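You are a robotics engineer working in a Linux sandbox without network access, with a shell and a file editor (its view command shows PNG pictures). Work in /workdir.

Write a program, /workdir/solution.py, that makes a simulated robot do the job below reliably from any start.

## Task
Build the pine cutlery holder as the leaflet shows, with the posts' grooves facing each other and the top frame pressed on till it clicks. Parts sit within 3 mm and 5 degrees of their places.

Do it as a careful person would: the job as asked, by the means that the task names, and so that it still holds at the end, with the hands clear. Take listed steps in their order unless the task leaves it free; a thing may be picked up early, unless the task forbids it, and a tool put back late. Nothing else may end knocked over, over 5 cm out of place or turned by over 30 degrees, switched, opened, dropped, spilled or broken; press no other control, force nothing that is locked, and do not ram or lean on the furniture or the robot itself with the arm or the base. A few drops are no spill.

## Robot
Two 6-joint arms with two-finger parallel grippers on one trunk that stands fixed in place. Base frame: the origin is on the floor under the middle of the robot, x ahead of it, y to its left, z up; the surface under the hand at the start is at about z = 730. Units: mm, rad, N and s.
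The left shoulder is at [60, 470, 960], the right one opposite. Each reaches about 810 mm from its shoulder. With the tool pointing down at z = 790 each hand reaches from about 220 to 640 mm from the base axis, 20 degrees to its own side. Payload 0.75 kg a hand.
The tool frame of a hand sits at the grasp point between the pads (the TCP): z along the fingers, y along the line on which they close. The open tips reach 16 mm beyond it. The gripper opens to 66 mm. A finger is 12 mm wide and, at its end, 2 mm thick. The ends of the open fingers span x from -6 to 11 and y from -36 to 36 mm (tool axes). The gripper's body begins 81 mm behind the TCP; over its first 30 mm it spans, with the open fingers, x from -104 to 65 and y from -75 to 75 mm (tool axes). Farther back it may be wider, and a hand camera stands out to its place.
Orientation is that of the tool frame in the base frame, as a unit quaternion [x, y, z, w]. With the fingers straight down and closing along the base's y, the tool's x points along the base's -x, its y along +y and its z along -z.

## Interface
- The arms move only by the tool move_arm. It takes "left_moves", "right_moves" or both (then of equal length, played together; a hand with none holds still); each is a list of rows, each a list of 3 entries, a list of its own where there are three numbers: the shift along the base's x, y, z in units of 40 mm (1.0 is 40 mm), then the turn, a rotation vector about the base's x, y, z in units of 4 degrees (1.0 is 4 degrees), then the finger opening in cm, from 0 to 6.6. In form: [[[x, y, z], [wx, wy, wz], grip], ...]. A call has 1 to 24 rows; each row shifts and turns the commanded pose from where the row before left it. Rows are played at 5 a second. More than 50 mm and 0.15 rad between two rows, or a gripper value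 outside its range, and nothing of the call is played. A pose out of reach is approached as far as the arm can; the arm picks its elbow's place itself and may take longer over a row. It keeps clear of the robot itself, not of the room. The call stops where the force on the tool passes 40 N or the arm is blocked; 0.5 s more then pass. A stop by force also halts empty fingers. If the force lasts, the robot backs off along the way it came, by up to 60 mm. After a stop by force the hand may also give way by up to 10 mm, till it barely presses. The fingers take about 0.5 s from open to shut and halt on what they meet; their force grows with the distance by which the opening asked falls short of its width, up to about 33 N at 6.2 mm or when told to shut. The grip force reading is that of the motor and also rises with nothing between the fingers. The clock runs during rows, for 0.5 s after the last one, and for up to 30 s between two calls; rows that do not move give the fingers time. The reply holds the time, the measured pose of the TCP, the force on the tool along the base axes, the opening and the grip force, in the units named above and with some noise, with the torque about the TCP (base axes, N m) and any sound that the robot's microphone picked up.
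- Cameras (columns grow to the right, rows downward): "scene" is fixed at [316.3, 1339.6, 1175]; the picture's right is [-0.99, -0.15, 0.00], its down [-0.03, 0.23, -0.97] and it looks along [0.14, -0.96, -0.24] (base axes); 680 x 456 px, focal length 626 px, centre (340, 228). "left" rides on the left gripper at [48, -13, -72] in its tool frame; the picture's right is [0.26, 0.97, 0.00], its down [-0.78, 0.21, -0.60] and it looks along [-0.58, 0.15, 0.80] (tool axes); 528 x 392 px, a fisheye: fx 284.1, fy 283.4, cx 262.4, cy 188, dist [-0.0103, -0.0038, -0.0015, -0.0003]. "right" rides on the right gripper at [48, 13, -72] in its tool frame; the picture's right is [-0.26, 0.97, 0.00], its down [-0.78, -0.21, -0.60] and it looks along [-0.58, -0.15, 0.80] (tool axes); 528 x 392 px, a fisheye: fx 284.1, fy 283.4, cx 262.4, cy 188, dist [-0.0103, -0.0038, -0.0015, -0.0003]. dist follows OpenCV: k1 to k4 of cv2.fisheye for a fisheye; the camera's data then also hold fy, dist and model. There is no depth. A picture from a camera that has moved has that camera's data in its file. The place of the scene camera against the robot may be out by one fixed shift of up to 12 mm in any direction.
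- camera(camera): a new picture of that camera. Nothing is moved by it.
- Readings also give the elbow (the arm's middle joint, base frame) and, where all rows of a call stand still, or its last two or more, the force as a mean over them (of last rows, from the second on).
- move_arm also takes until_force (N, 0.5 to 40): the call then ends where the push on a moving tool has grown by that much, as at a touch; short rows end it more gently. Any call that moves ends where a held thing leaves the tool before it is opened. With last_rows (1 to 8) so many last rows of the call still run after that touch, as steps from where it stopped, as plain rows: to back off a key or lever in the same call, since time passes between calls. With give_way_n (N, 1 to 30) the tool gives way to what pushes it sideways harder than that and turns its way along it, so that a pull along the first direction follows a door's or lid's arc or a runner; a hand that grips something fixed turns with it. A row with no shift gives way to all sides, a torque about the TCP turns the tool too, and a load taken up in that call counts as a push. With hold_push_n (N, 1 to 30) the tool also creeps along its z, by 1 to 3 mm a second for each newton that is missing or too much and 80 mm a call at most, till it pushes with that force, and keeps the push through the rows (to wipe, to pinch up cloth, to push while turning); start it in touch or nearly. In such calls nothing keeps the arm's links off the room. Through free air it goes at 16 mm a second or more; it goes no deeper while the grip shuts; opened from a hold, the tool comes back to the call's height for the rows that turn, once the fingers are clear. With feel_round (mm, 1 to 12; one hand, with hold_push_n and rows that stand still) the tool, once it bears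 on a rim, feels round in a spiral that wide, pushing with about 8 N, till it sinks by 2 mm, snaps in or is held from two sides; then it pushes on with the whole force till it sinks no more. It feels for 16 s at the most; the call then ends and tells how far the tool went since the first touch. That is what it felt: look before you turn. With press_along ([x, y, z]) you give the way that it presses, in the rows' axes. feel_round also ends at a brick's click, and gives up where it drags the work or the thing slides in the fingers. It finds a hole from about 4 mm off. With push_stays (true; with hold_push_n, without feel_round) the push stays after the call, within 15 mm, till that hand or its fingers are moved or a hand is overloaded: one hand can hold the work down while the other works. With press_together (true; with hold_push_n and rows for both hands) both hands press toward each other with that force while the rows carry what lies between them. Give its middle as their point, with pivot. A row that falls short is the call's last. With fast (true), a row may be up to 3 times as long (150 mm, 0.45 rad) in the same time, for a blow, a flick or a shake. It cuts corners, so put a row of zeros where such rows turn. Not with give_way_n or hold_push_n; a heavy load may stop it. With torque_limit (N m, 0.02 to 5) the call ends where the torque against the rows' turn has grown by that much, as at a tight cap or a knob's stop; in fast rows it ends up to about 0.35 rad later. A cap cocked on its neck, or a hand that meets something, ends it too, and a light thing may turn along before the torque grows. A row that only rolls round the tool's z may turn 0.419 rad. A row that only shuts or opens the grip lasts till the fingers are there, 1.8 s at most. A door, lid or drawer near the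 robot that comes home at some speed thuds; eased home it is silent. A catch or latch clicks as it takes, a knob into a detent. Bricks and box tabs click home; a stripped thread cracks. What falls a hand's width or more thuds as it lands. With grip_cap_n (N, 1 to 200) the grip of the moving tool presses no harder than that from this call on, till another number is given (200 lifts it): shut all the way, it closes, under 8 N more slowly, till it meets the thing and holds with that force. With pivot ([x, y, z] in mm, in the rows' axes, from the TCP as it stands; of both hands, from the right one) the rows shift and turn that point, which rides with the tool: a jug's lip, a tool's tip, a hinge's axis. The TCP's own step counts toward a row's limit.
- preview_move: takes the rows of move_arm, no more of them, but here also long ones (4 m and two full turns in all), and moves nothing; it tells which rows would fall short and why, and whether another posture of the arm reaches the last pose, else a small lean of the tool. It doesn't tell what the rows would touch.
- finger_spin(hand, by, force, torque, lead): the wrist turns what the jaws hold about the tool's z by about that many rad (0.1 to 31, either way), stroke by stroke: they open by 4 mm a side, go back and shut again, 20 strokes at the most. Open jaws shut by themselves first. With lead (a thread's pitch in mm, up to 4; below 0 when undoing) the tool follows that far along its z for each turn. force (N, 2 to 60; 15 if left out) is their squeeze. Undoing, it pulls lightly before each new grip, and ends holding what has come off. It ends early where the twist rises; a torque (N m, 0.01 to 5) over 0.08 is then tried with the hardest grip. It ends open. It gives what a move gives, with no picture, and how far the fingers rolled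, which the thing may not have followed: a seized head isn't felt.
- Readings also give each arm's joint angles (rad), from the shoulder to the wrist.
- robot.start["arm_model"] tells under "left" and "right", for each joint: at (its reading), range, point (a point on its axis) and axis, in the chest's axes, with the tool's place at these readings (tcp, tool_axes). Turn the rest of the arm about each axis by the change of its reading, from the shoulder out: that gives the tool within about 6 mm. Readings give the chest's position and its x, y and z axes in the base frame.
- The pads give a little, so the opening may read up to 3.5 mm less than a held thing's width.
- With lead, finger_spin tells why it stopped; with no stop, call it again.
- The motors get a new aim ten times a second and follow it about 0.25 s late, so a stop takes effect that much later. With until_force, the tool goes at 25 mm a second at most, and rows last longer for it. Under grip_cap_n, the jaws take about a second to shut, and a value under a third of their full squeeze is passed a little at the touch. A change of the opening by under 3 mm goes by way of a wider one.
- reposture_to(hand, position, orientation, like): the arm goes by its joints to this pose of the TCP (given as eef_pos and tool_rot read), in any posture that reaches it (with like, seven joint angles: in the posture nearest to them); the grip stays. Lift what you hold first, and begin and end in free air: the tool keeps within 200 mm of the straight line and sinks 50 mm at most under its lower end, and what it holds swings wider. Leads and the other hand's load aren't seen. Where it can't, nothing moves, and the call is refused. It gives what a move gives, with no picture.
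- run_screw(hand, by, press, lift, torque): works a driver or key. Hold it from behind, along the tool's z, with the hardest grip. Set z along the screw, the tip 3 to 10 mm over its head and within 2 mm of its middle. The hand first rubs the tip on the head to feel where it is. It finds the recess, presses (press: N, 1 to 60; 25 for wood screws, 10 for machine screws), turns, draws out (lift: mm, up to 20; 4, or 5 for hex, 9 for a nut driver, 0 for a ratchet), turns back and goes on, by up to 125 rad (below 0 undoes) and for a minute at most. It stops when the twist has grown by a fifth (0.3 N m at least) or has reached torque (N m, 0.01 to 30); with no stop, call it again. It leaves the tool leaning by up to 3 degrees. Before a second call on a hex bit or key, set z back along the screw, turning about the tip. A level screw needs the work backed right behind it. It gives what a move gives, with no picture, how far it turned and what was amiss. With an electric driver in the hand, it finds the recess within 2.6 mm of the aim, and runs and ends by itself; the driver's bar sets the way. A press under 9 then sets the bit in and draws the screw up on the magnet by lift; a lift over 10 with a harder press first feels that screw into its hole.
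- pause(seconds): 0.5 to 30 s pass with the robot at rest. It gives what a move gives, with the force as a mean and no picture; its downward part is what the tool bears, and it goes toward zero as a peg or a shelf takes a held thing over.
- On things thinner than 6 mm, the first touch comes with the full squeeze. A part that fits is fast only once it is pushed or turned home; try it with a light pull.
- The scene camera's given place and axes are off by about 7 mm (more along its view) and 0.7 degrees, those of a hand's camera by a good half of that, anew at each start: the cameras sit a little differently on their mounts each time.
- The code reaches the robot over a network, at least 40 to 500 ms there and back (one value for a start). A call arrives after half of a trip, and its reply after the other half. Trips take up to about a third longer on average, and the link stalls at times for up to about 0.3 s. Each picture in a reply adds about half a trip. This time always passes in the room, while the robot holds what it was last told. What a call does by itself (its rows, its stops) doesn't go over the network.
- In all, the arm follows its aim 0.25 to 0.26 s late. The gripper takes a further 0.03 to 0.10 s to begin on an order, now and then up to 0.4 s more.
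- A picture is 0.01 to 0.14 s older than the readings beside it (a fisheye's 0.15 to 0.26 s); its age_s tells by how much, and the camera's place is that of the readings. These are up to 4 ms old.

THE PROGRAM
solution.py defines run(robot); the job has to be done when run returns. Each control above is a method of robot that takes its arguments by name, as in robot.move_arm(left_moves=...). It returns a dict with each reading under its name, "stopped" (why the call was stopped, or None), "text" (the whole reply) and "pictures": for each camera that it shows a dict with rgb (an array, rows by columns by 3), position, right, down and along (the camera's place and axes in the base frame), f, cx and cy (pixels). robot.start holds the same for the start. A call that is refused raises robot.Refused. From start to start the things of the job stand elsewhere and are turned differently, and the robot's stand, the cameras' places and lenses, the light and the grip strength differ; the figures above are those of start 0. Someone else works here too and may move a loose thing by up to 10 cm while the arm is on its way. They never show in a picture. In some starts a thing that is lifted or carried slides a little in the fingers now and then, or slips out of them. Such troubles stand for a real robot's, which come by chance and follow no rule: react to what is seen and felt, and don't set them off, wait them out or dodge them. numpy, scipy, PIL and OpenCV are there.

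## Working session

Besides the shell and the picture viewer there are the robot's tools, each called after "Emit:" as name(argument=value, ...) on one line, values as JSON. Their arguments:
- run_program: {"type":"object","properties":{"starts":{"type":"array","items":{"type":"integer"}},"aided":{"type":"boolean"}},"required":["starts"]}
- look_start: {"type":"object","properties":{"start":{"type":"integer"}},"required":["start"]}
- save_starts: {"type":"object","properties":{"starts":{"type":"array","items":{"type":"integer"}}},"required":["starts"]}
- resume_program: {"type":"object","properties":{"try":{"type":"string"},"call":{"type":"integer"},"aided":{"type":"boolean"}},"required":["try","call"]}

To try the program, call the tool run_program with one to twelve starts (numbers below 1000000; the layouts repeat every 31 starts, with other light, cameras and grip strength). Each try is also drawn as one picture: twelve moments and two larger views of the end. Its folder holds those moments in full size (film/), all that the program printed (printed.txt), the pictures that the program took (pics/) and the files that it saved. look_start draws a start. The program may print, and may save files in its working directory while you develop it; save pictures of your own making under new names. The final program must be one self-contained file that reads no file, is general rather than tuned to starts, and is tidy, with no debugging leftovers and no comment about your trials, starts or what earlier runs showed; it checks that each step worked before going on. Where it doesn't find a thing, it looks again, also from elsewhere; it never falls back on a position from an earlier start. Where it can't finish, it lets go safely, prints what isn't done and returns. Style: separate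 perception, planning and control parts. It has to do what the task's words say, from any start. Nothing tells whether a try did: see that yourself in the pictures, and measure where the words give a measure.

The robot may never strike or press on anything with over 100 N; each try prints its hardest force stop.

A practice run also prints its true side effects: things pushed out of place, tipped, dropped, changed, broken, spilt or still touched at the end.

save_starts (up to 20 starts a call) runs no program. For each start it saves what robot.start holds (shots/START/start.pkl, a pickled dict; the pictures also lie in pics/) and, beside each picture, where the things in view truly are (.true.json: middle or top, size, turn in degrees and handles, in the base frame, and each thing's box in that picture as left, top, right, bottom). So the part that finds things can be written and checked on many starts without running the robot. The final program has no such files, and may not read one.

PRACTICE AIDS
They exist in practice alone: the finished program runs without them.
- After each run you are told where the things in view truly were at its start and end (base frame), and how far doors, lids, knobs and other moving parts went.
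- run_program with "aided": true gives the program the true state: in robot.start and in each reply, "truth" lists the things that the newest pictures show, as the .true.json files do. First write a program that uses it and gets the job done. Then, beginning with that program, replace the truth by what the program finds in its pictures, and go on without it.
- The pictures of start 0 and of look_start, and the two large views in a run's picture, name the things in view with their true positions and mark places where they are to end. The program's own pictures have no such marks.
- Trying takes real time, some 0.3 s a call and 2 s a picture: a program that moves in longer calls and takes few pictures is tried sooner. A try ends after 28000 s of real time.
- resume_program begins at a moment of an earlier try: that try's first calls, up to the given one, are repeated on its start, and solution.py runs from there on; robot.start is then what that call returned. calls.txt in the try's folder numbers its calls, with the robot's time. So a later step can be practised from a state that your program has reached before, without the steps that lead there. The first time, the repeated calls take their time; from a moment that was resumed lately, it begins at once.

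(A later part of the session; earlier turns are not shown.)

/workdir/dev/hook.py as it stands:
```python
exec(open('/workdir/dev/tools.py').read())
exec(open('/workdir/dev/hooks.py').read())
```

View /workdir/view/b.png

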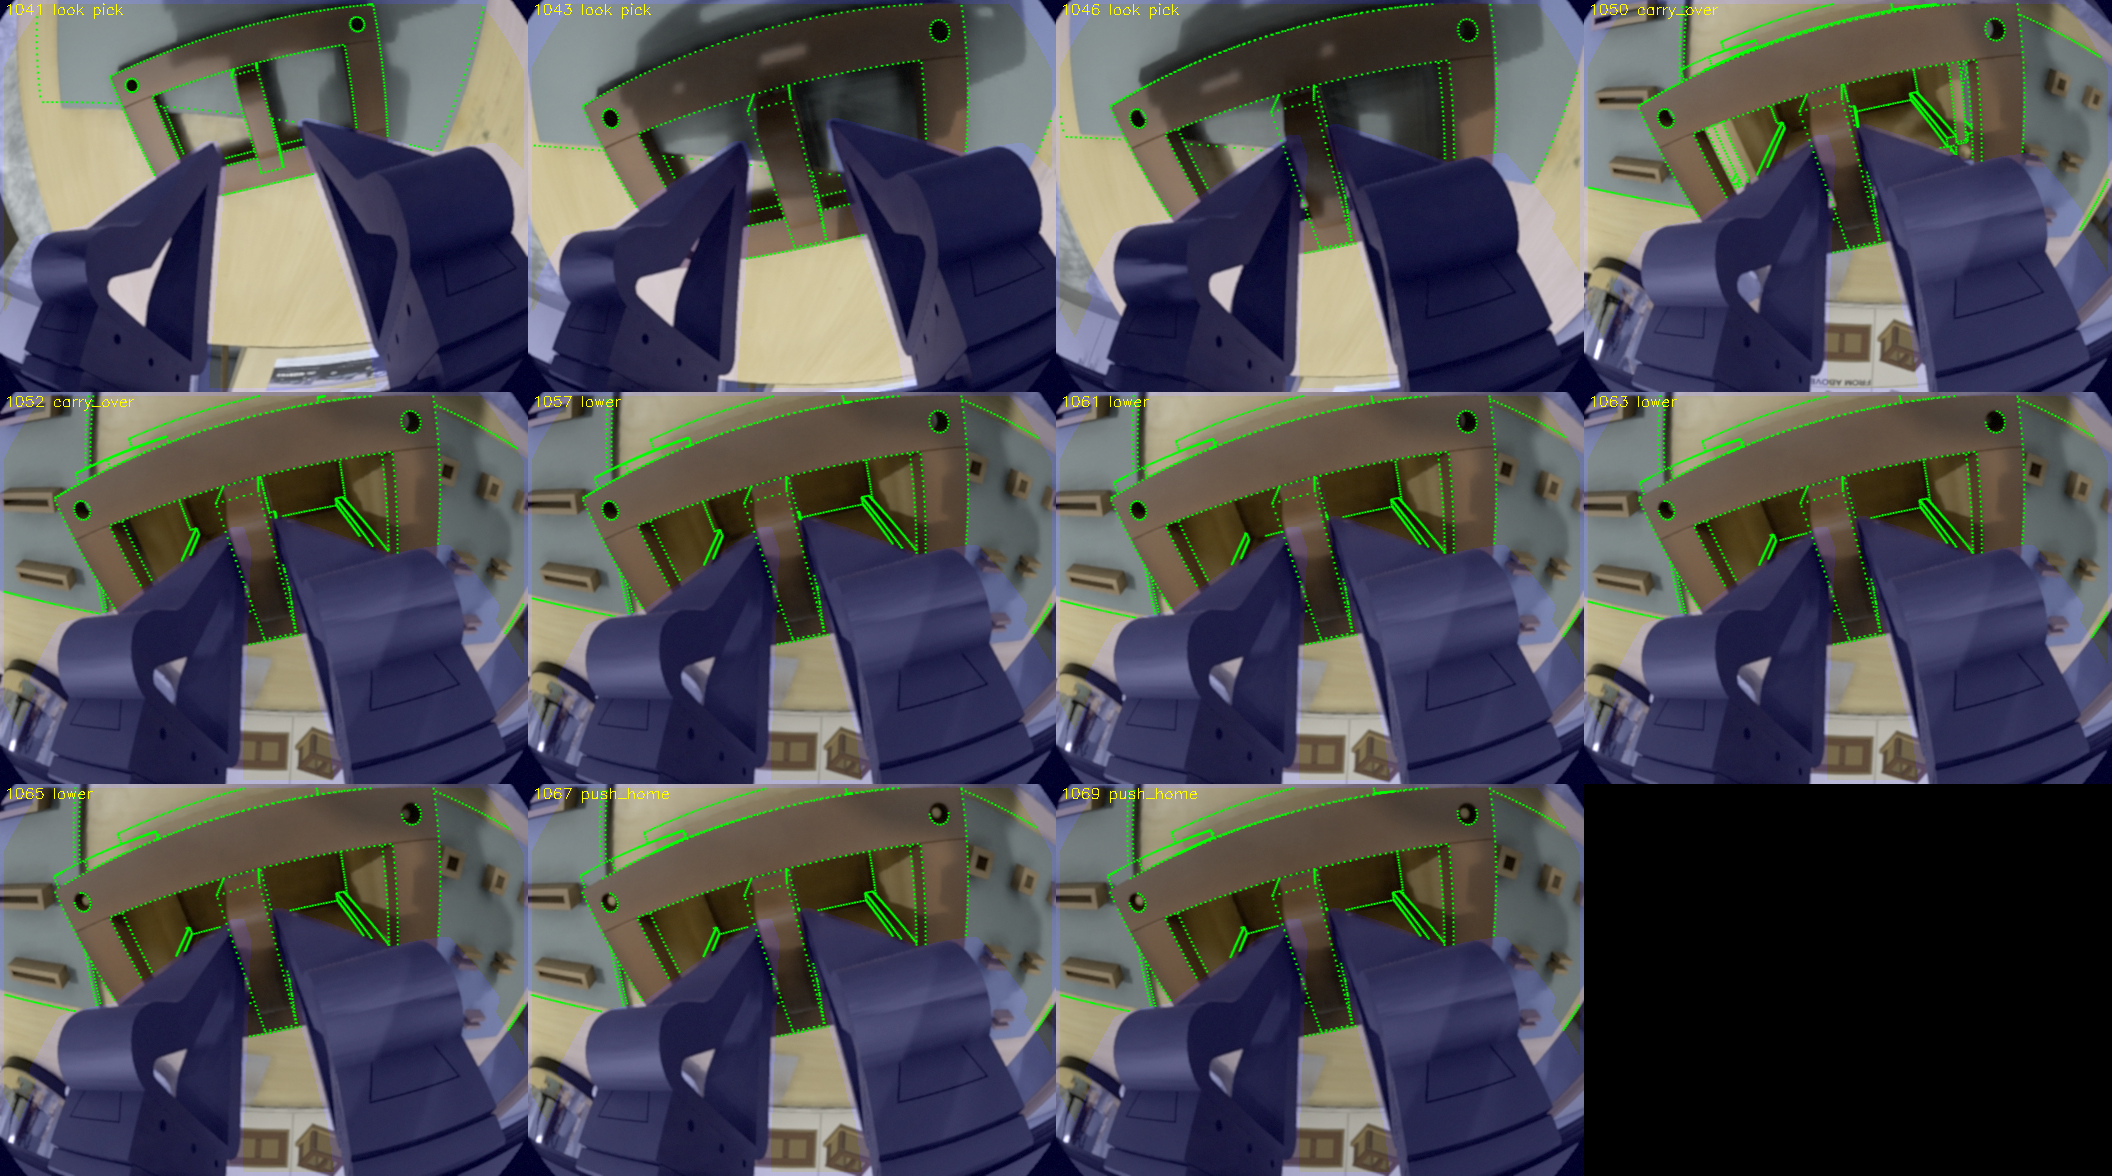

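```bash
cd /workdir; wc -l dev/src/*.py dev/hooks.py dev/hook.py; cat dev/src/f_job.py
```

```text
  169 dev/src/a_geometry.py
  225 dev/src/b_kit.py
  538 dev/src/c_perception.py
  347 dev/src/d_planning.py
  175 dev/src/e_control.py
  308 dev/src/f_job.py
   78 dev/hooks.py
    2 dev/hook.py
 1842 total
# ======================================================================================
# The job
# ======================================================================================

PARKED = {side: hand_pose((250, 470 * SIGN[side], 1080)) for side in SIDES}
OUTLOOKS = [(400, 270), (300, 180), (500, 180), (300, 400), (500, 400), (400, -270)]
ALL_ROUND, HALF_ROUND = np.arange(-180, 180, 10) * DEG, np.arange(-90, 90, 10) * DEG
MOST_SETBACKS = 14


class Job:
    def __init__(self, robot):
        self.scene = Scene({side: read_joints(robot.start, side) for side in SIDES})
        self.hands, self.kit = Hands(robot, self.scene), Kit(self.scene)
        self.planner, self.out, self.held = None, set(SIDES), None

    # ---- looking

    def inspect(self, side, body):
        """Takes a picture of a thing that stands on the table, or on something there, and fits it."""
        picture = self.hands.picture(side)
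        merit = self.scene.track(picture, body.root(), (0, 6, 25), body)
        if merit is None or merit < .45:
            raise Trouble(f'the {body.name} is not where it was')
        return picture

    def use(self, side):
        """Gets the other arm out of this one's way."""
        if OTHER[side] in self.out:
            self.hands.travel(OTHER[side], PARKED[OTHER[side]])
        self.out = {side}

    def view(self, side, point, swing, distance):
        """A picture of a point from above, to which nothing is fitted yet."""
        self.use(side)
        self.hands.travel(side, view_of(side, point, swing, distance, self.hands.hang(side)))
        if not (self.held and self.held.side == side):
            self.hands.set_grip(side, 66)
        return self.hands.picture(side)

    def search(self, body, centre, radius, yaws, side=None):
        """Finds a thing near a point, looking from several sides if need be."""
        first, last_seen = side or nearer_side(centre), body.local
        for side, swing, farther in ((first, 0, 0), (first, 35, 40), (first, -35, 40), (OTHER[first], 0, 40), (first, 0, 120)):
            self.scene.forget(body)
            picture = self.view(side, centre, swing * DEG, 200 + radius + body.shape.size + farther)
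            self.scene.fit([picture], [member for board in self.kit.boards for member in self.scene.family(board)])
            if self.scene.locate(picture, body, centre, radius, yaws):
                return picture
        self.scene.put(body, None, last_seen, spread(5, .2, .1, 3))
        raise Trouble(f'the {body.name} was not found')

    def find_board(self, board, sign):
        self.scene.forget(board)
        for x, y in OUTLOOKS:
            centre = np.array([x, sign * y, TABLE_Z])
            side = nearer_side(centre)
            picture = self.view(side, centre, -bearing(side, centre), 480)
            if self.scene.fit_mount(picture) and self.scene.locate(picture, board, centre, 180, ALL_ROUND):
                return self.search(board, board.local[:3, 3], 108, yaw_of(board.local) + HALF_ROUND[7:12])
        raise Trouble(f'the {board.name} was not found')

    def survey(self):
        kit = self.kit
        for side in sorted(SIDES, key=lambda side: -SIGN[side] * self.scene.pose(side)[1, 3]):
            self.hands.reposture(side, PARKED[side])
        self.out = set()
        self.find_board(kit.boards[1], -1)
        self.search(kit.frame, carry(kit.boards[1].local, np.array([80, 20, BOARD_THICKNESS])), 120, HALF_ROUND)
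        self.find_board(kit.boards[0], 1)
        self.search(kit.base, np.mean([board.local[:3, 3] for board in kit.boards], axis=0) + 20 * X, 130, HALF_ROUND)
        self.planner = Planner(kit)

    def take_stock(self):
        """Finds all loose things anew, near where they were last seen."""
        for body in (*self.kit.boards, self.kit.frame, self.kit.base):
            if body.parent is None:
                self.search(body, body.local[:3, 3], 120, yaw_of(body.local) + HALF_ROUND)

    # ---- bringing the base within reach

    def push_base(self, push, side, tools):
        base, hands = self.kit.base, self.hands
        planned = self.scene.pose(base)
        self.use(side)
        hands.set_grip(side, 0)
        hands.travel(side, raised(tools[0], 40))
        if self.shows(self.look(side, base, *self.kit.boards), base) is False:
            raise Trouble('the base is not where it was')
        tools = self.scene.pose(base) @ invert(planned) @ tools
        hands.glide(side, tools[0], 8)
        way = tools[-1][:3, 3] - tools[0][:3, 3]
        hands.follow(side, hands.paced(side, tools, 6), force=way / np.linalg.norm(way), learn=0)
        hands.glide(side, pose(-8 * way / np.linalg.norm(way) + 4 * Z) @ self.scene.pose(side), learn=0)
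        expected = self.scene.pose(base) @ push.motion[-1]
        self.search(base, expected[:3, 3], 54, yaw_of(expected) + HALF_ROUND[5:14], side)

    def slide_base(self, handle, way):
        """Slides the base along a way by one of its parts, then sets that part straight in its fit again."""
        side, base, hands, scene = handle.side, self.kit.base, self.hands, self.scene
        self.pick(handle, 3)
        hold = invert(scene.pose(base)) @ scene.pose(side)
        way = way @ [blend(invert(way[0]) @ scene.pose(base), pose(), share) for share in np.linspace(0, 1, len(way))]
        hands.follow(side, hands.paced(side, way @ hold, 8), learn=0)
        moved = scene.pose(side) @ invert(hold)
        scene.put(base, None, upright(*moved[:2, 3], base.local[2, 3], yaw_of(moved)), spread(1.5, .3, .1, .5))
        scene.let_swing(base, handle.slot[:3, 3], 6 * DEG if handle.part.shape is POST else 1.5 * DEG)
        self.watch(handle, give=4)
        for _ in range(4):
            if np.abs(self.miss(handle)[3:]).max() < 1.2 * DEG:
                break
            hands.glide(side, self.tool_for(handle, 4), 5, learn=0)
            self.watch(handle, give=4)
        self.push_home(handle)
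        self.release(handle)

    # ---- taking a part to its place

    def pick(self, transfer, lift):
        side, part, hands, scene = transfer.side, transfer.part, self.hands, self.scene
        grasp = lambda: scene.pose(part) @ transfer.grasp
        self.use(side)
        hands.grip[side] = opening_for(transfer.width)
        hands.travel(side, lifted(side, grasp(), 60))
        if not self.shows(self.look(side, part.root()), part):
            raise Trouble(f'the {transfer.place.name} is not where it was')
        for attempt in range(4):
            hands.glide(side, grasp(), 9)
            self.look(side, part.root())
            if np.abs(offset(grasp(), scene.pose(side)) / (2.5, 1.2, 3, DEG, 2 * DEG, DEG)).max() < 1:
                break
        hands.set_grip(side, 0)
        if not -3.8 < hands.width(side) - transfer.width < 2.5:
            raise Trouble(f'the fingers shut to {hands.width(side)} mm on the {transfer.place.name}')
        self.held = transfer
        self.kit.unsettle(part)
        scene.hand_over(part, side, spread(1, .7, 1, 1.5))
        hands.glide(side, raised(scene.pose(side), lift), 5, learn=0)
        self.look(side, part)

    def miss(self, transfer):
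        """The part's shift and turn from its seat."""
        return offset(self.kit.seat(transfer.place, transfer.slot), self.scene.pose(transfer.part))

    def height(self, transfer):
        """How high the highest of the part's mates is above its seat."""
        return carry(nudge(self.miss(transfer)), transfer.place.mates)[:, 2].max()

    def tool_for(self, transfer, height, aim=(0, 0, 0)):
        """The tool's pose that has the held part so high above its seat, off by x, y and yaw."""
        return self.kit.seat(transfer.place, transfer.slot) @ upright(aim[0], aim[1], height, aim[2]) @ invert(transfer.part.local)

    def watch(self, transfer, give=1.0):
        """Looks at the held part and the holder, which may have given way since the last look."""
        picture = self.hands.picture(transfer.side)
        shaded = transfer.part.shape is FRAME and self.height(transfer) < 25
        merit = self.scene.track(picture, self.kit.base, (.3 * give,) if shaded else (1.3 * give, 10, 25))
        self.check_hold(transfer, picture)
        if not shaded and merit is not None and merit < .42:
            raise Trouble('the base is not where it should be')
        return picture

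    def check_hold(self, transfer, picture=None):
        """Fits the held part to a picture; to a new one with more doubt, as after lifting it."""
        merit = self.scene.track(picture or self.hands.picture(transfer.side), transfer.part, (0, 10, 35) if picture else (4, 12, 35))
        if merit is not None and merit < .35:
            raise Trouble(f'the {transfer.place.name} is not in the fingers as it should be')

    def carry_over(self, transfer):
        side, place = transfer.side, transfer.place
        self.use(side)
        self.hands.travel(side, lifted(side, self.tool_for(transfer, place.hover), 22))
        self.watch(transfer, give=4)
        self.hands.glide(side, self.tool_for(transfer, place.hover + 2), 6)
        self.watch(transfer)

    def corrected(self, transfer, command, tool, aim):
        """A dab's command, changed by what the part missed its aim by when the tool came to that pose.

        Small misses are partly chance and count less. Tilts too small for the arm are left out.
        """
        height = offset(self.kit.seat(transfer.place, transfer.slot), tool @ transfer.part.local)[2]
        goal = self.tool_for(transfer, height, aim)
        foot, wanted = (carry(frame, transfer.part.local[:3, 3]) for frame in (tool, goal))
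        spin = turn_vector(goal[:3, :3] @ tool[:3, :3].T)
        spin *= np.clip(np.abs(spin) / DEG, .5, 1) * (np.abs(spin) > (.7 * DEG, .7 * DEG, 0))
        shift = np.clip(np.linalg.norm(wanted - foot) / 3, .5, .9) * (wanted - foot) - np.cross(spin, foot - tool[:3, 3])
        return pose(command[:3, 3] + shift, turn(spin) @ command[:3, :3])

    def lower(self, transfer, aim, tolerance):
        """Lowers the part by small steps for as long as it keeps to its aim and nothing holds it up.

        Returns whether it went in, and the tool's pose when it last hung free.
        """
        mouth, lag = transfer.place.mouth, 0.0
        free, tried = self.scene.pose(transfer.side), self.miss(transfer)[[0, 1, 5]]
        while (above := self.height(transfer) - mouth) > -3.5:
            if lag > 1.9:
                aim.blocked_at(tried)
                return False, free
            if above > .7 and lag < 1:
                free, tried = self.scene.pose(transfer.side), self.miss(transfer)[[0, 1, 5]]
                if aim.worst(tried - aim.point) > tolerance + .12 * max(above - 3, 0):
                    return False, free
            step = np.clip(above - 2.5, 2, 9)
            self.hands.shift_height(transfer.side, -step)
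            self.watch(transfer)
            lag = max(0, lag + min(step, 2) - (above + mouth - self.height(transfer)) - .2)
        return True, free

    def enter(self, transfer):
        """Lines the part up over the mouth of its fit and lowers it gently, anew till it goes in."""
        side, place, hands, aim = transfer.side, transfer.place, self.hands, Aim(transfer.place)
        command, misses = hands.dab_command(side, self.tool_for(transfer, place.hover)), 0
        for _ in range(45):
            hands.dab(side, command)
            if not misses:
                self.watch(transfer)
            height, blocked = self.miss(transfer)[2], aim.blocked
            entered, free = self.lower(transfer, aim, .7 + .04 * misses)
            if entered:
                return
            misses = misses + 1 if aim.blocked == blocked else 0
            command = self.corrected(transfer, raised(command, .4 * (place.hover - height)), free, aim.point)
        raise Trouble(f'the {place.name} did not go in')

    def push_home(self, transfer):
        """Pushes the part down its fit, keeping it on its line, till it bears on something; the frame till it clicks."""
        side, hands = transfer.side, self.hands
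        free, pressed, stride = hands.upthrust(side), 0.0, 8
        silent = lambda: transfer.part.shape is FRAME and not hands.clicks
        while pressed < 11 + 12 * silent() and (pressed < 1.5 or hands.upthrust(side) - free < 6 + 12 * silent()):
            height, (x, y, *_) = self.height(transfer), self.miss(transfer)
            step = min(stride, max(height, 0) + 3.5)
            aside = self.kit.seat(transfer.place, transfer.slot)[:3, :3] @ np.clip((-.7 * x, -.7 * y, 0), -1.5, 1.5)
            hands.shift_height(side, -step, aside=aside * (height > 8))
            self.watch(transfer, give=2)
            sank = height - self.height(transfer)
            pressed = pressed + step - sank if sank < .4 * step or height - sank < 1 else 0.0
            free, stride = min(free, hands.upthrust(side)), 4 if pressed else min(stride + 6, 20)
        if self.height(transfer) > 3 or silent():
            raise Trouble(f'the {transfer.place.name} stuck on its way down')
        hands.shift_height(side, min(pressed, 8) + SLACK / 2, 8)

    def release(self, transfer):
        side, part = transfer.side, transfer.part
        self.hands.set_grip(side, opening_for(transfer.width))
        self.held = None
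        self.kit.settle(transfer.place, transfer.slot, part)
        self.hands.glide(side, lifted(side, self.scene.pose(side), 55), 10, learn=0)
        self.scene.loosen(self.kit.base, spread(1, 0, 0, .7))
        if self.shows(self.look(side, self.kit.base), part) is False:
            raise Trouble(f'the {transfer.place.name} does not stand in its place')

    def fit_part(self, transfer):
        if not self.held:
            self.pick(transfer, GRASPS[transfer.part.shape].lift_out)
        self.carry_over(transfer)
        self.hands.clicks = 0
        self.enter(transfer)
        self.push_home(transfer)
        self.release(transfer)

    # ---- the whole

    def advance(self):
        """Fits the next part, after moving the base if that makes it much easier."""
        planner = self.planner
        for _ in range(0 if self.held else 8):
            if not self.kit.filled and (push := planner.plan_push()):
                self.push_base(*push)
            elif self.kit.filled and (slide := planner.plan_slide()):
                self.slide_base(*slide)
            else:
                break
        transfer = self.held or planner.plan_transfer()
        if not transfer:
            planner.shun()
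            raise Trouble(f'no arm can fit the {self.kit.steps_left()[0][0].name}')
        self.fit_part(transfer)

    def recover(self):
        """Takes the hands out of the work and looks at everything anew."""
        hands = self.hands
        for side in self.out:
            if not (self.held and self.held.side == side) and hands.grip[side] == 0 and hands.width(side) > 1.5:
                hands.set_grip(side, opening_for(hands.width(side)))
            hands.rise(side)
        self.take_stock()

    def build(self):
        for setbacks in range(MOST_SETBACKS):
            try:
                if not self.planner:
                    self.survey()
                elif setbacks:
                    self.recover()
                while self.kit.steps_left():
                    self.advance()
                break
            except Trouble as trouble:
                print(f'Setback: {trouble}.')
        for side in self.out:
            self.hands.travel(side, PARKED[side])


def run(robot):
    Job(robot).build()
```

```bash
cd /workdir; cat dev/src/a_geometry.py dev/src/b_kit.py; cat dev/hooks.py dev/hook.py
```

```text
"""Builds the pine cutlery holder: four posts, two wide panels, three narrow panels, the top frame.

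Parts of this file: geometry, the kit's shapes, perception, planning, control, and the job itself.
Units are mm, rad and N; poses are 4 x 4 matrices in the robot's base frame unless said otherwise.
"""
import functools
import itertools

import cv2
import numpy as np
from scipy.spatial import ConvexHull
from scipy.spatial.transform import Rotation

# ======================================================================================
# Geometry
# ======================================================================================

SIDES = ('left', 'right')
OTHER = {'left': 'right', 'right': 'left'}
SIGN = {'left': 1, 'right': -1}
X, Y, Z = np.eye(3)
DEG = np.pi / 180


def turn(vector):
    return Rotation.from_rotvec(vector).as_matrix()


def turn_vector(matrix):
    return Rotation.from_matrix(matrix).as_rotvec()


def about(axis, angle):
    """The rotation (or rotations) about the x, y or z axis."""
    result = np.tile(np.eye(3), np.shape(angle) + (1, 1))
    i, j = (axis + 1) % 3, (axis + 2) % 3
    result[..., i, i] = result[..., j, j] = np.cos(angle)
    result[..., j, i], result[..., i, j] = np.sin(angle), -np.sin(angle)
    return result


def about_y(angle):
    return about(1, angle)


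def about_z(angle):
    return about(2, angle)


def pose(position=(0, 0, 0), rotation=np.eye(3)):
    result = np.eye(4)
    result[:3, :3], result[:3, 3] = rotation, position
    return result


def upright(x, y, z, yaw=0.0):
    return pose((x, y, z), about_z(yaw))


def nudge(step):
    """The pose (or poses) made of a shift and a rotation vector."""
    step = np.asarray(step, float)
    result = np.tile(np.eye(4), step.shape[:-1] + (1, 1))
    result[..., :3, :3], result[..., :3, 3] = turn(step[..., 3:]), step[..., :3]
    return result


def invert(frame):
    return pose(-frame[:3, :3].T @ frame[:3, 3], frame[:3, :3].T)


def carry(frame, points):
    return points @ np.swapaxes(frame[..., :3, :3], -1, -2) + (frame[:, None, :3, 3] if frame.ndim == 3 else frame[:3, 3])


def offset(first, second):
    """The shift and the rotation vector that lead from one pose to another, in the axes of the first."""
    step = invert(first) @ second
    return np.r_[step[:3, 3], turn_vector(step[:3, :3])]


def raised(frame, height):
    return pose(Z * height) @ frame


def yaw_of(frame):
    return np.arctan2(frame[1, 0], frame[0, 0])


def tilt_of(frame):
    return np.arccos(np.clip(frame[2, 2], -1, 1))


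def wrap(angle, period=2 * np.pi):
    return (angle + period / 2) % period - period / 2


def blend(first, second, share):
    """The pose that lies that share of the straight way from the first to the second."""
    rotation = turn(share * turn_vector(second[:3, :3] @ first[:3, :3].T)) @ first[:3, :3]
    return pose(first[:3, 3] + share * (second[:3, 3] - first[:3, 3]), rotation)


def twists_of(frame):
    """How shifts along and turns about a frame's axes move the space: columns of (velocity at 0, spin)."""
    axes = frame[:3, :3]
    return np.block([[axes, np.cross(frame[:3, 3], axes.T).T], [np.zeros((3, 3)), axes]])


def hand_pose(position, heading=0.0, lean=0.0):
    """Fingers down, closing across the heading, their tips leaning forward along it."""
    return pose(position, about_z(heading) @ about_y(np.pi - lean))


SHOULDER = {side: np.array([60.0, 470.0 * SIGN[side], 960.0]) for side in SIDES}
UPPER_ARM, FOREARM, HAND = np.array([60.0, 0.0, 300.0]), 300.0, 200.0


def arm_chain(side, joints):
    """The tool's pose, and each joint's axis and a point on it."""
    s = -SIGN[side]
    upper = about_z(s * joints[0]) @ about_y(joints[1])
    elbow = SHOULDER[side] + upper @ UPPER_ARM
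    fore = upper @ about_y(joints[2])
    wrist = elbow + FOREARM * fore[:, 2]
    hand = fore @ about_z(s * joints[3]) @ about_y(joints[4])
    axes = np.array([s * Z, upper[:, 1], upper[:, 1], s * fore[:, 2], hand[:, 1], s * hand[:, 2]])
    points = np.array([SHOULDER[side], SHOULDER[side], elbow, wrist, wrist, wrist])
    return pose(wrist + HAND * hand[:, 2], hand @ about_z(s * joints[5])), axes, points


def tool_at(side, joints):
    return arm_chain(side, joints)[0]


def joints_for(side, tool):
    """The joint angles, elbow up, that put the tool there (or many tools); a stretched arm if it is too far."""
    s = -SIGN[side]
    x, y, z = np.moveaxis(wrist_of(side, tool), -1, 0)
    upper, crook = np.linalg.norm(UPPER_ARM), np.arctan2(UPPER_ARM[0], UPPER_ARM[2])
    bend = np.arccos(np.clip((x * x + y * y + z * z - upper ** 2 - FOREARM ** 2) / (2 * upper * FOREARM), -1, 1))
    waist = np.arctan2(y, x)
    shoulder = np.arctan2(np.hypot(x, y), z) - np.arctan2(FOREARM * np.sin(bend), upper + FOREARM * np.cos(bend)) - crook
    rest = about_y(-shoulder - bend - crook) @ about_z(-waist) @ tool[..., :3, :3]
    return np.stack([s * waist, shoulder, bend + crook, s * np.arctan2(rest[..., 1, 2], rest[..., 0, 2]),
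                     np.arccos(np.clip(rest[..., 2, 2], -1, 1)), s * np.arctan2(rest[..., 2, 1], -rest[..., 2, 0])], -1)


def wrist_of(side, tool):
    """The way from the shoulder to the wrist."""
    return tool[..., :3, 3] - HAND * tool[..., :3, 2] - SHOULDER[side]


def bearing(side, point):
    """The heading from the shoulder to a point."""
    return np.arctan2(point[1] - SHOULDER[side][1], point[0] - SHOULDER[side][0])


def nearer_side(point):
    return min(SIDES, key=lambda side: np.linalg.norm(point - SHOULDER[side]))


def camera_mount(side):
    """The hand camera's nominal pose in the tool frame (x right, y down, z along its view)."""
    s = SIGN[side]
    axes = np.array([[.2567 * s, .9665, 0], [-.775, .2058 * s, -.5975], [-.5775, .1533 * s, .8018]]).T
    return pose((48.5, -12.7 * s, -73.0), turn(turn_vector(axes)))


# ======================================================================================
# The kit's and the gripper's shapes
# ======================================================================================

PINE, WALNUT, GREY, RACK = 1, 2, 3, 4
TABLE_Z, BOARD_THICKNESS, BASE_THICKNESS = 730.0, 8.0, 20.0
HOLE_X, HOLE_Y = 62.0, 37.0
TENON, POST_TOP, DOWEL_TOP, PANEL_HEIGHT, RIB_TOP = 13.0, 101.0, 109.0, 87.5, 77.5


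class Shape:
    """A rigid thing made of boxes (x0, x1, y0, y1, z0, z1, material), as the cameras see it.

    Its edges are sampled as points with directions, grouped in short runs; its faces as spots with
    a material. Round holes add rings of edge; blanks are boxes that hide things but show no edges.
    """

    def __init__(self, boxes, step=2.0, rings=(), blanks=()):
        self.low, self.high = self.corners(boxes)
        self.materials = np.array([box[6] for box in boxes])
        lines = self.straight_edges(step) + [self.ring(*ring) for ring in rings]
        self.points = np.concatenate([points for points, _ in lines])
        self.directions = np.concatenate([directions for _, directions in lines])
        self.line = np.concatenate([np.full(len(points), k) for k, (points, _) in enumerate(lines)])
        bits = np.concatenate([np.arange(len(points)) // (4 if np.ptp(directions, axis=0).max() == 0 else 2)
                               for points, directions in lines])
        self.run = np.unique(self.line * 1000 + bits, return_inverse=True)[1]
        self.spots, self.spot_materials = self.face_spots(4 * step)
        self.low, self.high = self.corners(list(boxes) + list(blanks))
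        self.skin = self.skin_points()
        self.size = np.linalg.norm(self.skin[:, :2], axis=1).max()

    @staticmethod
    def corners(boxes):
        spans = np.array([box[:6] for box in boxes], float).reshape(-1, 3, 2)
        return spans.min(2), spans.max(2)

    def material_at(self, points):
        inside = ((points[:, None] > self.low) & (points[:, None] < self.high)).all(2)
        return (inside * self.materials).max(1)

    def straight_edges(self, step):
        """The pieces of the boxes' edges along which the surface folds or changes its material."""
        lines = []
        for a, along in enumerate(np.eye(3)):
            first, second = np.roll(along, 1), np.roll(along, 2)
            places = {(u, v) for low, high in zip(self.low, self.high)
                      for u in (low @ first, high @ first) for v in (low @ second, high @ second)}
            stations = np.arange(self.low[:, a].min() + .513 * step, self.high[:, a].max() - .3 * step, step)
            for u, v in sorted(places):
                points = u * first + v * second + stations[:, None] * along
                around = np.array([self.material_at(points + .05 * (i * first + j * second))
                                   for i in (-1, 1) for j in (-1, 1)])
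                solid = (around > 0).sum(0)
                shows = (solid % 2 == 1) | ((solid == 2) & (2 * around.max(0) != around.sum(0)))
                if shows.sum() > 1:
                    lines.append((points[shows], np.tile(along, (shows.sum(), 1))))
        return lines

    @staticmethod
    def ring(centre, radius):
        angles = np.arange(20) * np.pi / 10
        outward = np.c_[np.cos(angles), np.sin(angles), 0 * angles]
        return np.array(centre) + radius * outward, np.cross(Z, outward)

    def face_spots(self, step):
        spots, materials = [], []
        for low, high, material in zip(self.low, self.high, self.materials):
            counts = np.maximum(1, np.round((high - low) / step)).astype(int)
            grids = [low[a] + (np.arange(counts[a]) + .5) / counts[a] * (high[a] - low[a]) for a in range(3)]
            for a, face in [(a, face) for a in range(3) for face in (low[a] - .02, high[a] + .02)]:
                points = np.array(list(itertools.product(*[[face] if b == a else grids[b] for b in range(3)])))
                points = points[(self.material_at(points) == 0) & (points[:, 2] > 0)]
                spots.append(points)
                materials.append(np.full(len(points), material))
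        return np.concatenate(spots), np.concatenate(materials)

    def skin_points(self, step=8.0):
        """A coarse lattice on the boxes' faces, for keeping clear of them."""
        points = []
        for low, high in zip(self.low, self.high):
            lattice = np.array(list(itertools.product(*[np.linspace(a, b, int(2 + (b - a) / step)) for a, b in zip(low, high)])))
            points.append(lattice[((lattice == low) | (lattice == high)).any(1)])
        points = np.concatenate(points)
        return points[np.unique(np.round(points / 6), axis=0, return_index=True)[1]]

    def hides(self, eye, points):
        """Which points (in this shape's frame) it hides from the eye."""
        rays = points - eye
        rays[np.abs(rays) < 1e-9] = 1e-9
        first, second = (self.low + .08 - eye) / rays[:, None], (self.high - .08 - eye) / rays[:, None]
        enter, leave = np.minimum(first, second).max(2), np.maximum(first, second).min(2)
        return ((enter < leave) & (enter < 1) & (leave > 0)).any(1)

    def distance(self, points):
        """How far the points (in this shape's frame) are from it."""
        gaps = np.maximum(0, np.maximum(self.low - points[:, None], points[:, None] - self.high))
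        return np.sqrt((gaps ** 2).sum(2).min(1))


def holed_base(half=5.7):
    x0, x1, y0, y1 = HOLE_X - half, HOLE_X + half, HOLE_Y - half, HOLE_Y + half
    slabs = [(-80, 80, -y0, y0), (-80, 80, y1, 55), (-80, 80, -55, -y1)]
    slabs += [(u, v, s * y0, s * y1) for s in (-1, 1) for u, v in ((-80, -x1), (-x0, x0), (x1, 80))]
    return [slab + (0, BASE_THICKNESS, PINE) for slab in slabs] + [(-80, 80, -55, 55, 0, 6, PINE)]


BASE = Shape(holed_base())
# A post's grooves open to its own +x and +y.
POST = Shape([box + (TENON, POST_TOP, WALNUT) for box in
              ((-9, 3.9, -9, 3.9), (3.9, 9, -9, -3.5), (-9, -3.5, 3.9, 9), (3.5, 9, 3.5, 9))]
             + [(-5, 5, -5, 5, 0, TENON, PINE)], step=1.5, blanks=[(-4, 4, -4, 4, POST_TOP, DOWEL_TOP)])
# A wide panel's ribs stand out to its own +y.
WIDE_PANEL = Shape([(-57.5, 57.5, -3, 3, 0, PANEL_HEIGHT, PINE)]
                   + [(s * 3.5, s * 8.3, 3, 8, 0, RIB_TOP, WALNUT) for s in (-1, 1)])
NARROW_PANEL = Shape([(-32.5, 32.5, -3, 3, 0, PANEL_HEIGHT, PINE)])
FRAME = Shape([box + (0, 10, WALNUT) for s in (-1, 1) for box in ((-73, 73, s * 27, s * 47), (s * 53, s * 73, -27, 27))]
              + [(-6, 6, -27, 27, 0, 28, WALNUT)],
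              rings=[((i * HOLE_X, j * HOLE_Y, 10), 4.0) for i in (-1, 1) for j in (-1, 1)])

# How the kit comes packed: each part's shape and its (x, y, yaw) on its board.
POST_RACK = [(POST, x, -85, yaw * DEG) for x, yaw in ((-100, 90), (-34, 0), (32, -90), (98, 90))] \
    + [(WIDE_PANEL, 0, y, np.pi) for y in (0, 85)]
PANEL_RACK = [(NARROW_PANEL, -75, y, 0) for y in (-85, 0, 85)]


def board_with(rack):
    holders = []
    for shape, x, y, _ in rack:
        half_x, half_y, top = {POST: (13, 13, 21), WIDE_PANEL: (50, 10, 26), NARROW_PANEL: (39, 10, 26)}[shape]
        holders.append((x - half_x, x + half_x, y - half_y, y + half_y, BOARD_THICKNESS, top))
    shape = Shape([(-145, 145, -135, 135, 0, BOARD_THICKNESS, GREY)], step=4.0, blanks=holders)
    free = shape.distance(shape.spots + 4 * Z) > 3
    shape.spots, shape.spot_materials = shape.spots[free], shape.spot_materials[free]
    shape.skin = shape.skin[shape.skin[:, 2] > 20]
    return shape


POST_BOARD, PANEL_BOARD = board_with(POST_RACK), board_with(PANEL_RACK)


class Place:
    """Where a part belongs on the base.

    Its slots are the part's right poses there. Coming down, the part can move sideways till it is
    `hover` above a slot and enters its fit at `mouth`. The `mates` are the points of its foot that
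    enter, and `play` is how far they may be off along its x and y.
    """

    def __init__(self, name, shape, position, yaws, mouth, hover, mates, play):
        self.name, self.shape, self.mouth, self.hover = name, shape, mouth, hover
        self.slots = [upright(*position, yaw * DEG) for yaw in yaws]
        self.mates, self.play = np.array([(x, y, 0.0) for x, y in mates]), np.array(play)


CORNERS = ((-1, -1), (1, -1), (1, 1), (-1, 1))
POST_FOOT, POST_HEIGHT = BASE_THICKNESS - TENON, POST_TOP - TENON
# The leaflet's steps, each with the places that it fills.
LEAFLET = [
    [Place('corner post', POST, (i * HOLE_X, j * HOLE_Y, POST_FOOT), [90 * k], TENON, TENON + 5, [(0, 0)], (.8, .8))
     for k, (i, j) in enumerate(CORNERS)],
    [Place('wide panel', WIDE_PANEL, (0, j * HOLE_Y, BASE_THICKNESS), [90 + 90 * j], POST_HEIGHT, POST_HEIGHT + 12,
           [(-55.5, 0), (55.5, 0)], (1.1, .55)) for j in (-1, 1)],
    [Place('end panel', NARROW_PANEL, (i * HOLE_X, 0, BASE_THICKNESS), [90, -90], POST_HEIGHT, POST_HEIGHT + 12,
           [(-30.5, 0), (30.5, 0)], (1.1, .55)) for i in (-1, 1)],
    [Place('divider', NARROW_PANEL, (0, 0, BASE_THICKNESS), [90, -90], RIB_TOP, PANEL_HEIGHT + 5,
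           [(-31, 0), (31, 0)], (1.2, .55))],
    [Place('top frame', FRAME, (0, 0, BASE_THICKNESS + POST_HEIGHT), [0, 180], 8, 14,
           [(i * HOLE_X, j * HOLE_Y) for i, j in CORNERS], (1.4, 1.4))]]

# A finger in the tool frame, with y counted outward from its pad: convex pieces, and the straight
# edges that its own hand's camera sees against the background.
FINGER_PIECES = [
    np.array([(-1.5, 0, 16), (8, 0, 16), (8.5, 2, 16), (-1.5, 2, 16), (-26, 7, -53), (-26, 30, -50), (17, 5.5, -38), (19.7, 26, -39)]),
    np.array([(x, y, z) for x, z in ((14, -35), (21, -38), (26.5, -46), (26.5, -60), (14, -60)) for y in (6, 30)]),
    np.array(list(itertools.product((-26, 24), (7, 30), (-53, -81))))]
FINGER_EDGES = [((-1.05, 0, 16.07), (-26.12, 6.97, -52.64)), ((7.81, 0, 16.2), (-1.75, -.1, 15.87)),
                ((8.54, 1.9, 16.72), (19.7, 26.23, -38.98))]
PADS = pose(8 * Z)
# The rest of the gripper: its body with the bracket, and the camera.
HAND_PIECES = [np.array(list(itertools.product((-45, 45), (-75, 75), (-81, -111)))),
               np.array(list(itertools.product((-125, -45), (-35, 35), (-81, -135)))),
               np.array(list(itertools.product((-35, 35), (-35, 35), (-111, -230)))),
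               np.array(list(itertools.product((35, 70), (-32, 32), (-66, -111))))]


def gripper_pieces(opening):
    fingers = [(piece + Y * opening / 2) * (1, s, 1) for piece in FINGER_PIECES for s in (-1, 1)]
    return fingers, HAND_PIECES


@functools.cache
def gripper_faces(opening):
    """The gripper's convex pieces as their faces' planes, the fingers' first, and all their corners."""
    pieces = sum(gripper_pieces(opening), [])
    return [np.unique(ConvexHull(piece).equations.round(3), axis=0) for piece in pieces], np.concatenate(pieces)


def fingers_hide(eye, points, opening, margin=1.0):
    """Which points (in the tool frame) the fingers hide from the eye, or nearly."""
    rays, hidden = points - eye, np.zeros(len(points), bool)
    ends = 1 - 3 * margin / np.linalg.norm(rays, axis=1)
    for faces in gripper_faces(round(2 * opening) / 2)[0][:2 * len(FINGER_PIECES)]:
        rates = rays @ faces[:, :3].T
        crossings = (margin - faces[:, :3] @ eye - faces[:, 3]) / (rates + 1e-12)
        hidden |= np.where(rates < 0, crossings, 0).max(1) < np.minimum(np.where(rates > 0, crossings, 1).min(1), ends)
    return hidden


def finger_outline(opening):
    """Points on both fingers' edges, the edges' directions, and a point inside the finger of each."""
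    shares = np.linspace(.15, .85, 16)[:, None]
    edges = [(np.array([*edge, (0, 12, -25)]) + Y * opening / 2) * (1, s, 1) for edge in FINGER_EDGES for s in (-1, 1)]
    return (np.concatenate([a + shares * (b - a) for a, b, _ in edges]),
            np.repeat([(b - a) / np.linalg.norm(b - a) for a, b, _ in edges], len(shares), axis=0),
            np.repeat([inside for _, _, inside in edges], len(shares), axis=0))


def between_corners(piece, count):
    """Points on the lines between all corners of a convex piece."""
    first, second = np.triu_indices(len(piece), 1)
    shares = np.linspace(0, 1, count)[:, None, None]
    return (piece[first] * shares + piece[second] * (1 - shares)).reshape(-1, 3)


# dev instrumentation: logging, overlays, checkpoints
import os, traceback
_print=print
def print(*a,**k):
    if 'file' not in k and a and isinstance(a[0],str) and not a[0].startswith('['):
        log(*a); Dev.line+=f' <{Dev.robot.n}:{a[0].replace("Setback: ","").replace("the ","")}>'; return
    _print(*a,**k)
def extra(o): return [l[:150] for l in o['text'].split('\n') if l.strip() and not l.startswith(('left_','right_','time','chest','left joints','right joints')) and 'stops so far' not in l]
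class Dev: line=''; ims=[]; sheets=0; robot=None; job=None; quiet=open('detail.txt','w')
def log(*a): print(f"[{Dev.robot.n} t{Dev.job.hands.reply['time']:.0f}]",*a,file=Dev.quiet,flush=True)
def say(*a): log(*a); print(f"[{Dev.robot.n} t{Dev.job.hands.reply['time']:.0f}]",*a)
def f6(v): return ' '.join(f'{x:.2f}' for x in np.r_[v[:3],v[3:]/DEG])
def flush_ims(force=False):
    if len(Dev.ims)>=12 or (force and Dev.ims): sheet(Dev.ims,4,f'ov{Dev.sheets:02d}.jpg'); Dev.sheets+=1; Dev.ims=[]
def hook(cls,name,after=None,before=None):
    f=getattr(cls,name)
    def g(self,*a,**k):
        if before: before(self,*a,**k)
        r=f(self,*a,**k)
        if after: after(self,r,*a,**k)
        return r
    setattr(cls,name,g)
def sup(S,p,b): r,e,t=S.support([p],b); return f'{b.name}:{r}/{e:.2f}/{t:.2f}'
def a_look(j,p,side,*heads):
    who=sys._getframe(2).f_code.co_name; Dev.pic=p
    Dev.ims.append(draw(j.scene,p,1,text=f'{Dev.robot.n} {who}')); flush_ims()
    if who!='watch': log('look',who,f'ov{Dev.sheets}',*[sup(j.scene,p,h) for h in heads if h.known])
hook(Job,'look',a_look)
hook(Job,'view',lambda j,r,*a:setattr(Dev,'pic',r))
def a_locate(S,r,p,body,*a,**k):
    ps=[p]
    log('locate',body.name,r,*([f6(offset(pose(),S.pose(body))),sup(S,ps[0],body)] if r else [])); Dev.ims.append(draw(S,ps[0],1,text=f'{Dev.robot.n} locate {body.name} {r}')); flush_ims()
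hook(Scene,'locate',a_locate)
def a_watch(j,r,t,**k):
    o=j.hands.reply; Dev.pic=r; Dev.ims.append(draw(j.scene,r,1,text=f'{Dev.robot.n} watch')); flush_ims()
    log(' ',sys._getframe(2).f_code.co_name,Dev.dz,f'h {j.height(t):.1f}','seen',f6(j.miss(t)),'| read',Dev.read,'| held',f6(offset(pose(8*Z),t.part.local@t.grasp@pose(8*Z))),'| F',np.round(o[t.side+'_contact_force']),f'{j.scene.merit([r],[t.part]):.2f} {j.scene.merit([r],j.scene.family(j.kit.base)):.2f}')
hook(Job,'watch',a_watch,lambda j,t,**k:setattr(Dev,'read',' '.join(f'{x:.1f}' for x in j.miss(t)[:3])))
fb=lambda b:f'({b[0,3]:.0f},{b[1,3]:.0f},{yaw_of(b)/DEG:.0f})'
def b_push(j,push,side,tools): checkpoint(j); b=j.kit.base.local; Dev.line+=f' P{side[0]}{lean_of(tools[0])}'; log('== push',side,lean_of(tools[0]),'at',push.point[:2],fb(b),'->',fb(b@push.motion[-1]))
hook(Job,'push_base',None,b_push)
def b_slide(j,t,way): b_fit(j,t); Dev.line+=f' [S{t.side[0]}{lean_of(t.grasp)}{t.place.name[0]}]'; log('== slide',fb(way[0]),'->',fb(way[-1]))
hook(Job,'slide_base',lambda j,r,t,way:log('slid to',fb(j.kit.base.local),'final',f6(offset(t.slot,t.part.local))),b_slide)
def b_fit(j,t): checkpoint(j); Dev.t=t; Dev.dz=''; Dev.dabs=Dev.tries=0; log('==',t.place.name,t.side,t.part.name,'lean',lean_of(t.grasp),'at',t.grasp[:3,3].round(),'slot',t.slot[:2,3],f'cost {t.cost:.1f}')
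def a_fit(j,r,t): Dev.line+=f' {t.place.name[0]}{t.side[0]}{lean_of(t.grasp)}:{Dev.dabs}'+(f'b{Dev.tries}' if Dev.tries else ''); log('fitted',t.place.name,'dabs',Dev.dabs,'blocked',Dev.tries,'final',f6(offset(t.slot,t.part.local)),sup(j.scene,Dev.pic,t.part))
hook(Job,'fit_part',a_fit,b_fit)
hook(Hands,'dab',lambda *a:(setattr(Dev,'dabs',Dev.dabs+1),setattr(Dev,'dz',''),log('  dab',f6(Dev.job.miss(Dev.t)))))
hook(Aim,'blocked_at',lambda *a:(setattr(Dev,'tries',Dev.tries+1),log('   blocked',a[2])))
hook(Hands,'shift_height',lambda h,r,side,c,*a,**k:setattr(Dev,'dz',f'dz {c:.1f}'))
hook(Hands,'set_grip',lambda h,r,side,o: o==0 and log('shut',h.width(side),h.reply[side+'_grasp_force']))
PLACES=sum(LEAFLET,[])
def checkpoint(j):
    if j.held: return
    S=j.scene; nm=lambda p:p.name if isinstance(p,Body) else p
    pickle.dump(dict(nodes=[(nm(n.parent),n.local,n.known) for n in S.nodes],S={k:v for k,v in vars(S).items() if k in('joints','joints_seen','offsets','covariance')},
        H={k:v for k,v in vars(j.hands).items() if k not in('robot','scene','reply')},filled={PLACES.index(p):b.name for p,b in j.kit.filled.items()},
        P={k:v for k,v in vars(j.planner).items() if k not in('kit','scene')},J={k:v for k,v in vars(j).items() if k not in('scene','hands','kit','planner','held')},time=j.hands.reply['time'],n=Dev.robot.n),open(f'cp{Dev.robot.n}.pkl','wb'))
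def load_checkpoint(j,fn):
    d=pickle.load(open(fn,'rb')); S=j.scene; B={n.name:n for n in S.nodes}
    for n,(p,l,k) in zip(S.nodes,d['nodes']): n.parent,n.local,n.known=B.get(p,p),l,k
    vars(S).update(d['S']); vars(j.hands).update(d['H']); vars(j).update(d['J']); j.kit.filled={PLACES[i]:B[n] for i,n in d['filled'].items()}
    for p,b in j.kit.filled.items(): j.kit.settle(p,min(p.slots,key=lambda own:np.abs(own-b.local)[:3,:3].sum()),b)
    j.planner=Planner(j.kit); vars(j.planner).update(d['P']); return d
class Spy2(Spy):
    def __getattr__(self,name):
        f=getattr(self.r,name)
        def g(**a):
            o=f(**a); self.n+=1; self.log.append((name,a,{k:v for k,v in o.items() if k!='pictures'}))
            if name!='camera' and (extra(o) or o['stopped']): log('   !',o['stopped'] or '',extra(o)); Dev.line+=' !'+';'.join(e.replace('heard: ','')[:50] for e in extra(o))
            return o
        return g
def run(robot):
    Dev.robot=robot=Spy2(robot); robot.log=[]; Dev.job=j=Job(robot); t=time.time()
    try:
        if robot.start['time']>1:
            d=load_checkpoint(j,open('/workdir/dev/resume.txt').read().strip()); robot.n=d['n']; say('resumed',d['time'])
        globals().get('experiment',Job.build)(j)
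    except Exception: say(traceback.format_exc()[-900:])
    finally: flush_ims(True); robot.dump(); say(Dev.line,f'| cpu {time.process_time():.0f}s')
exec(open('/workdir/dev/tools.py').read())
exec(open('/workdir/dev/hooks.py').read())
```

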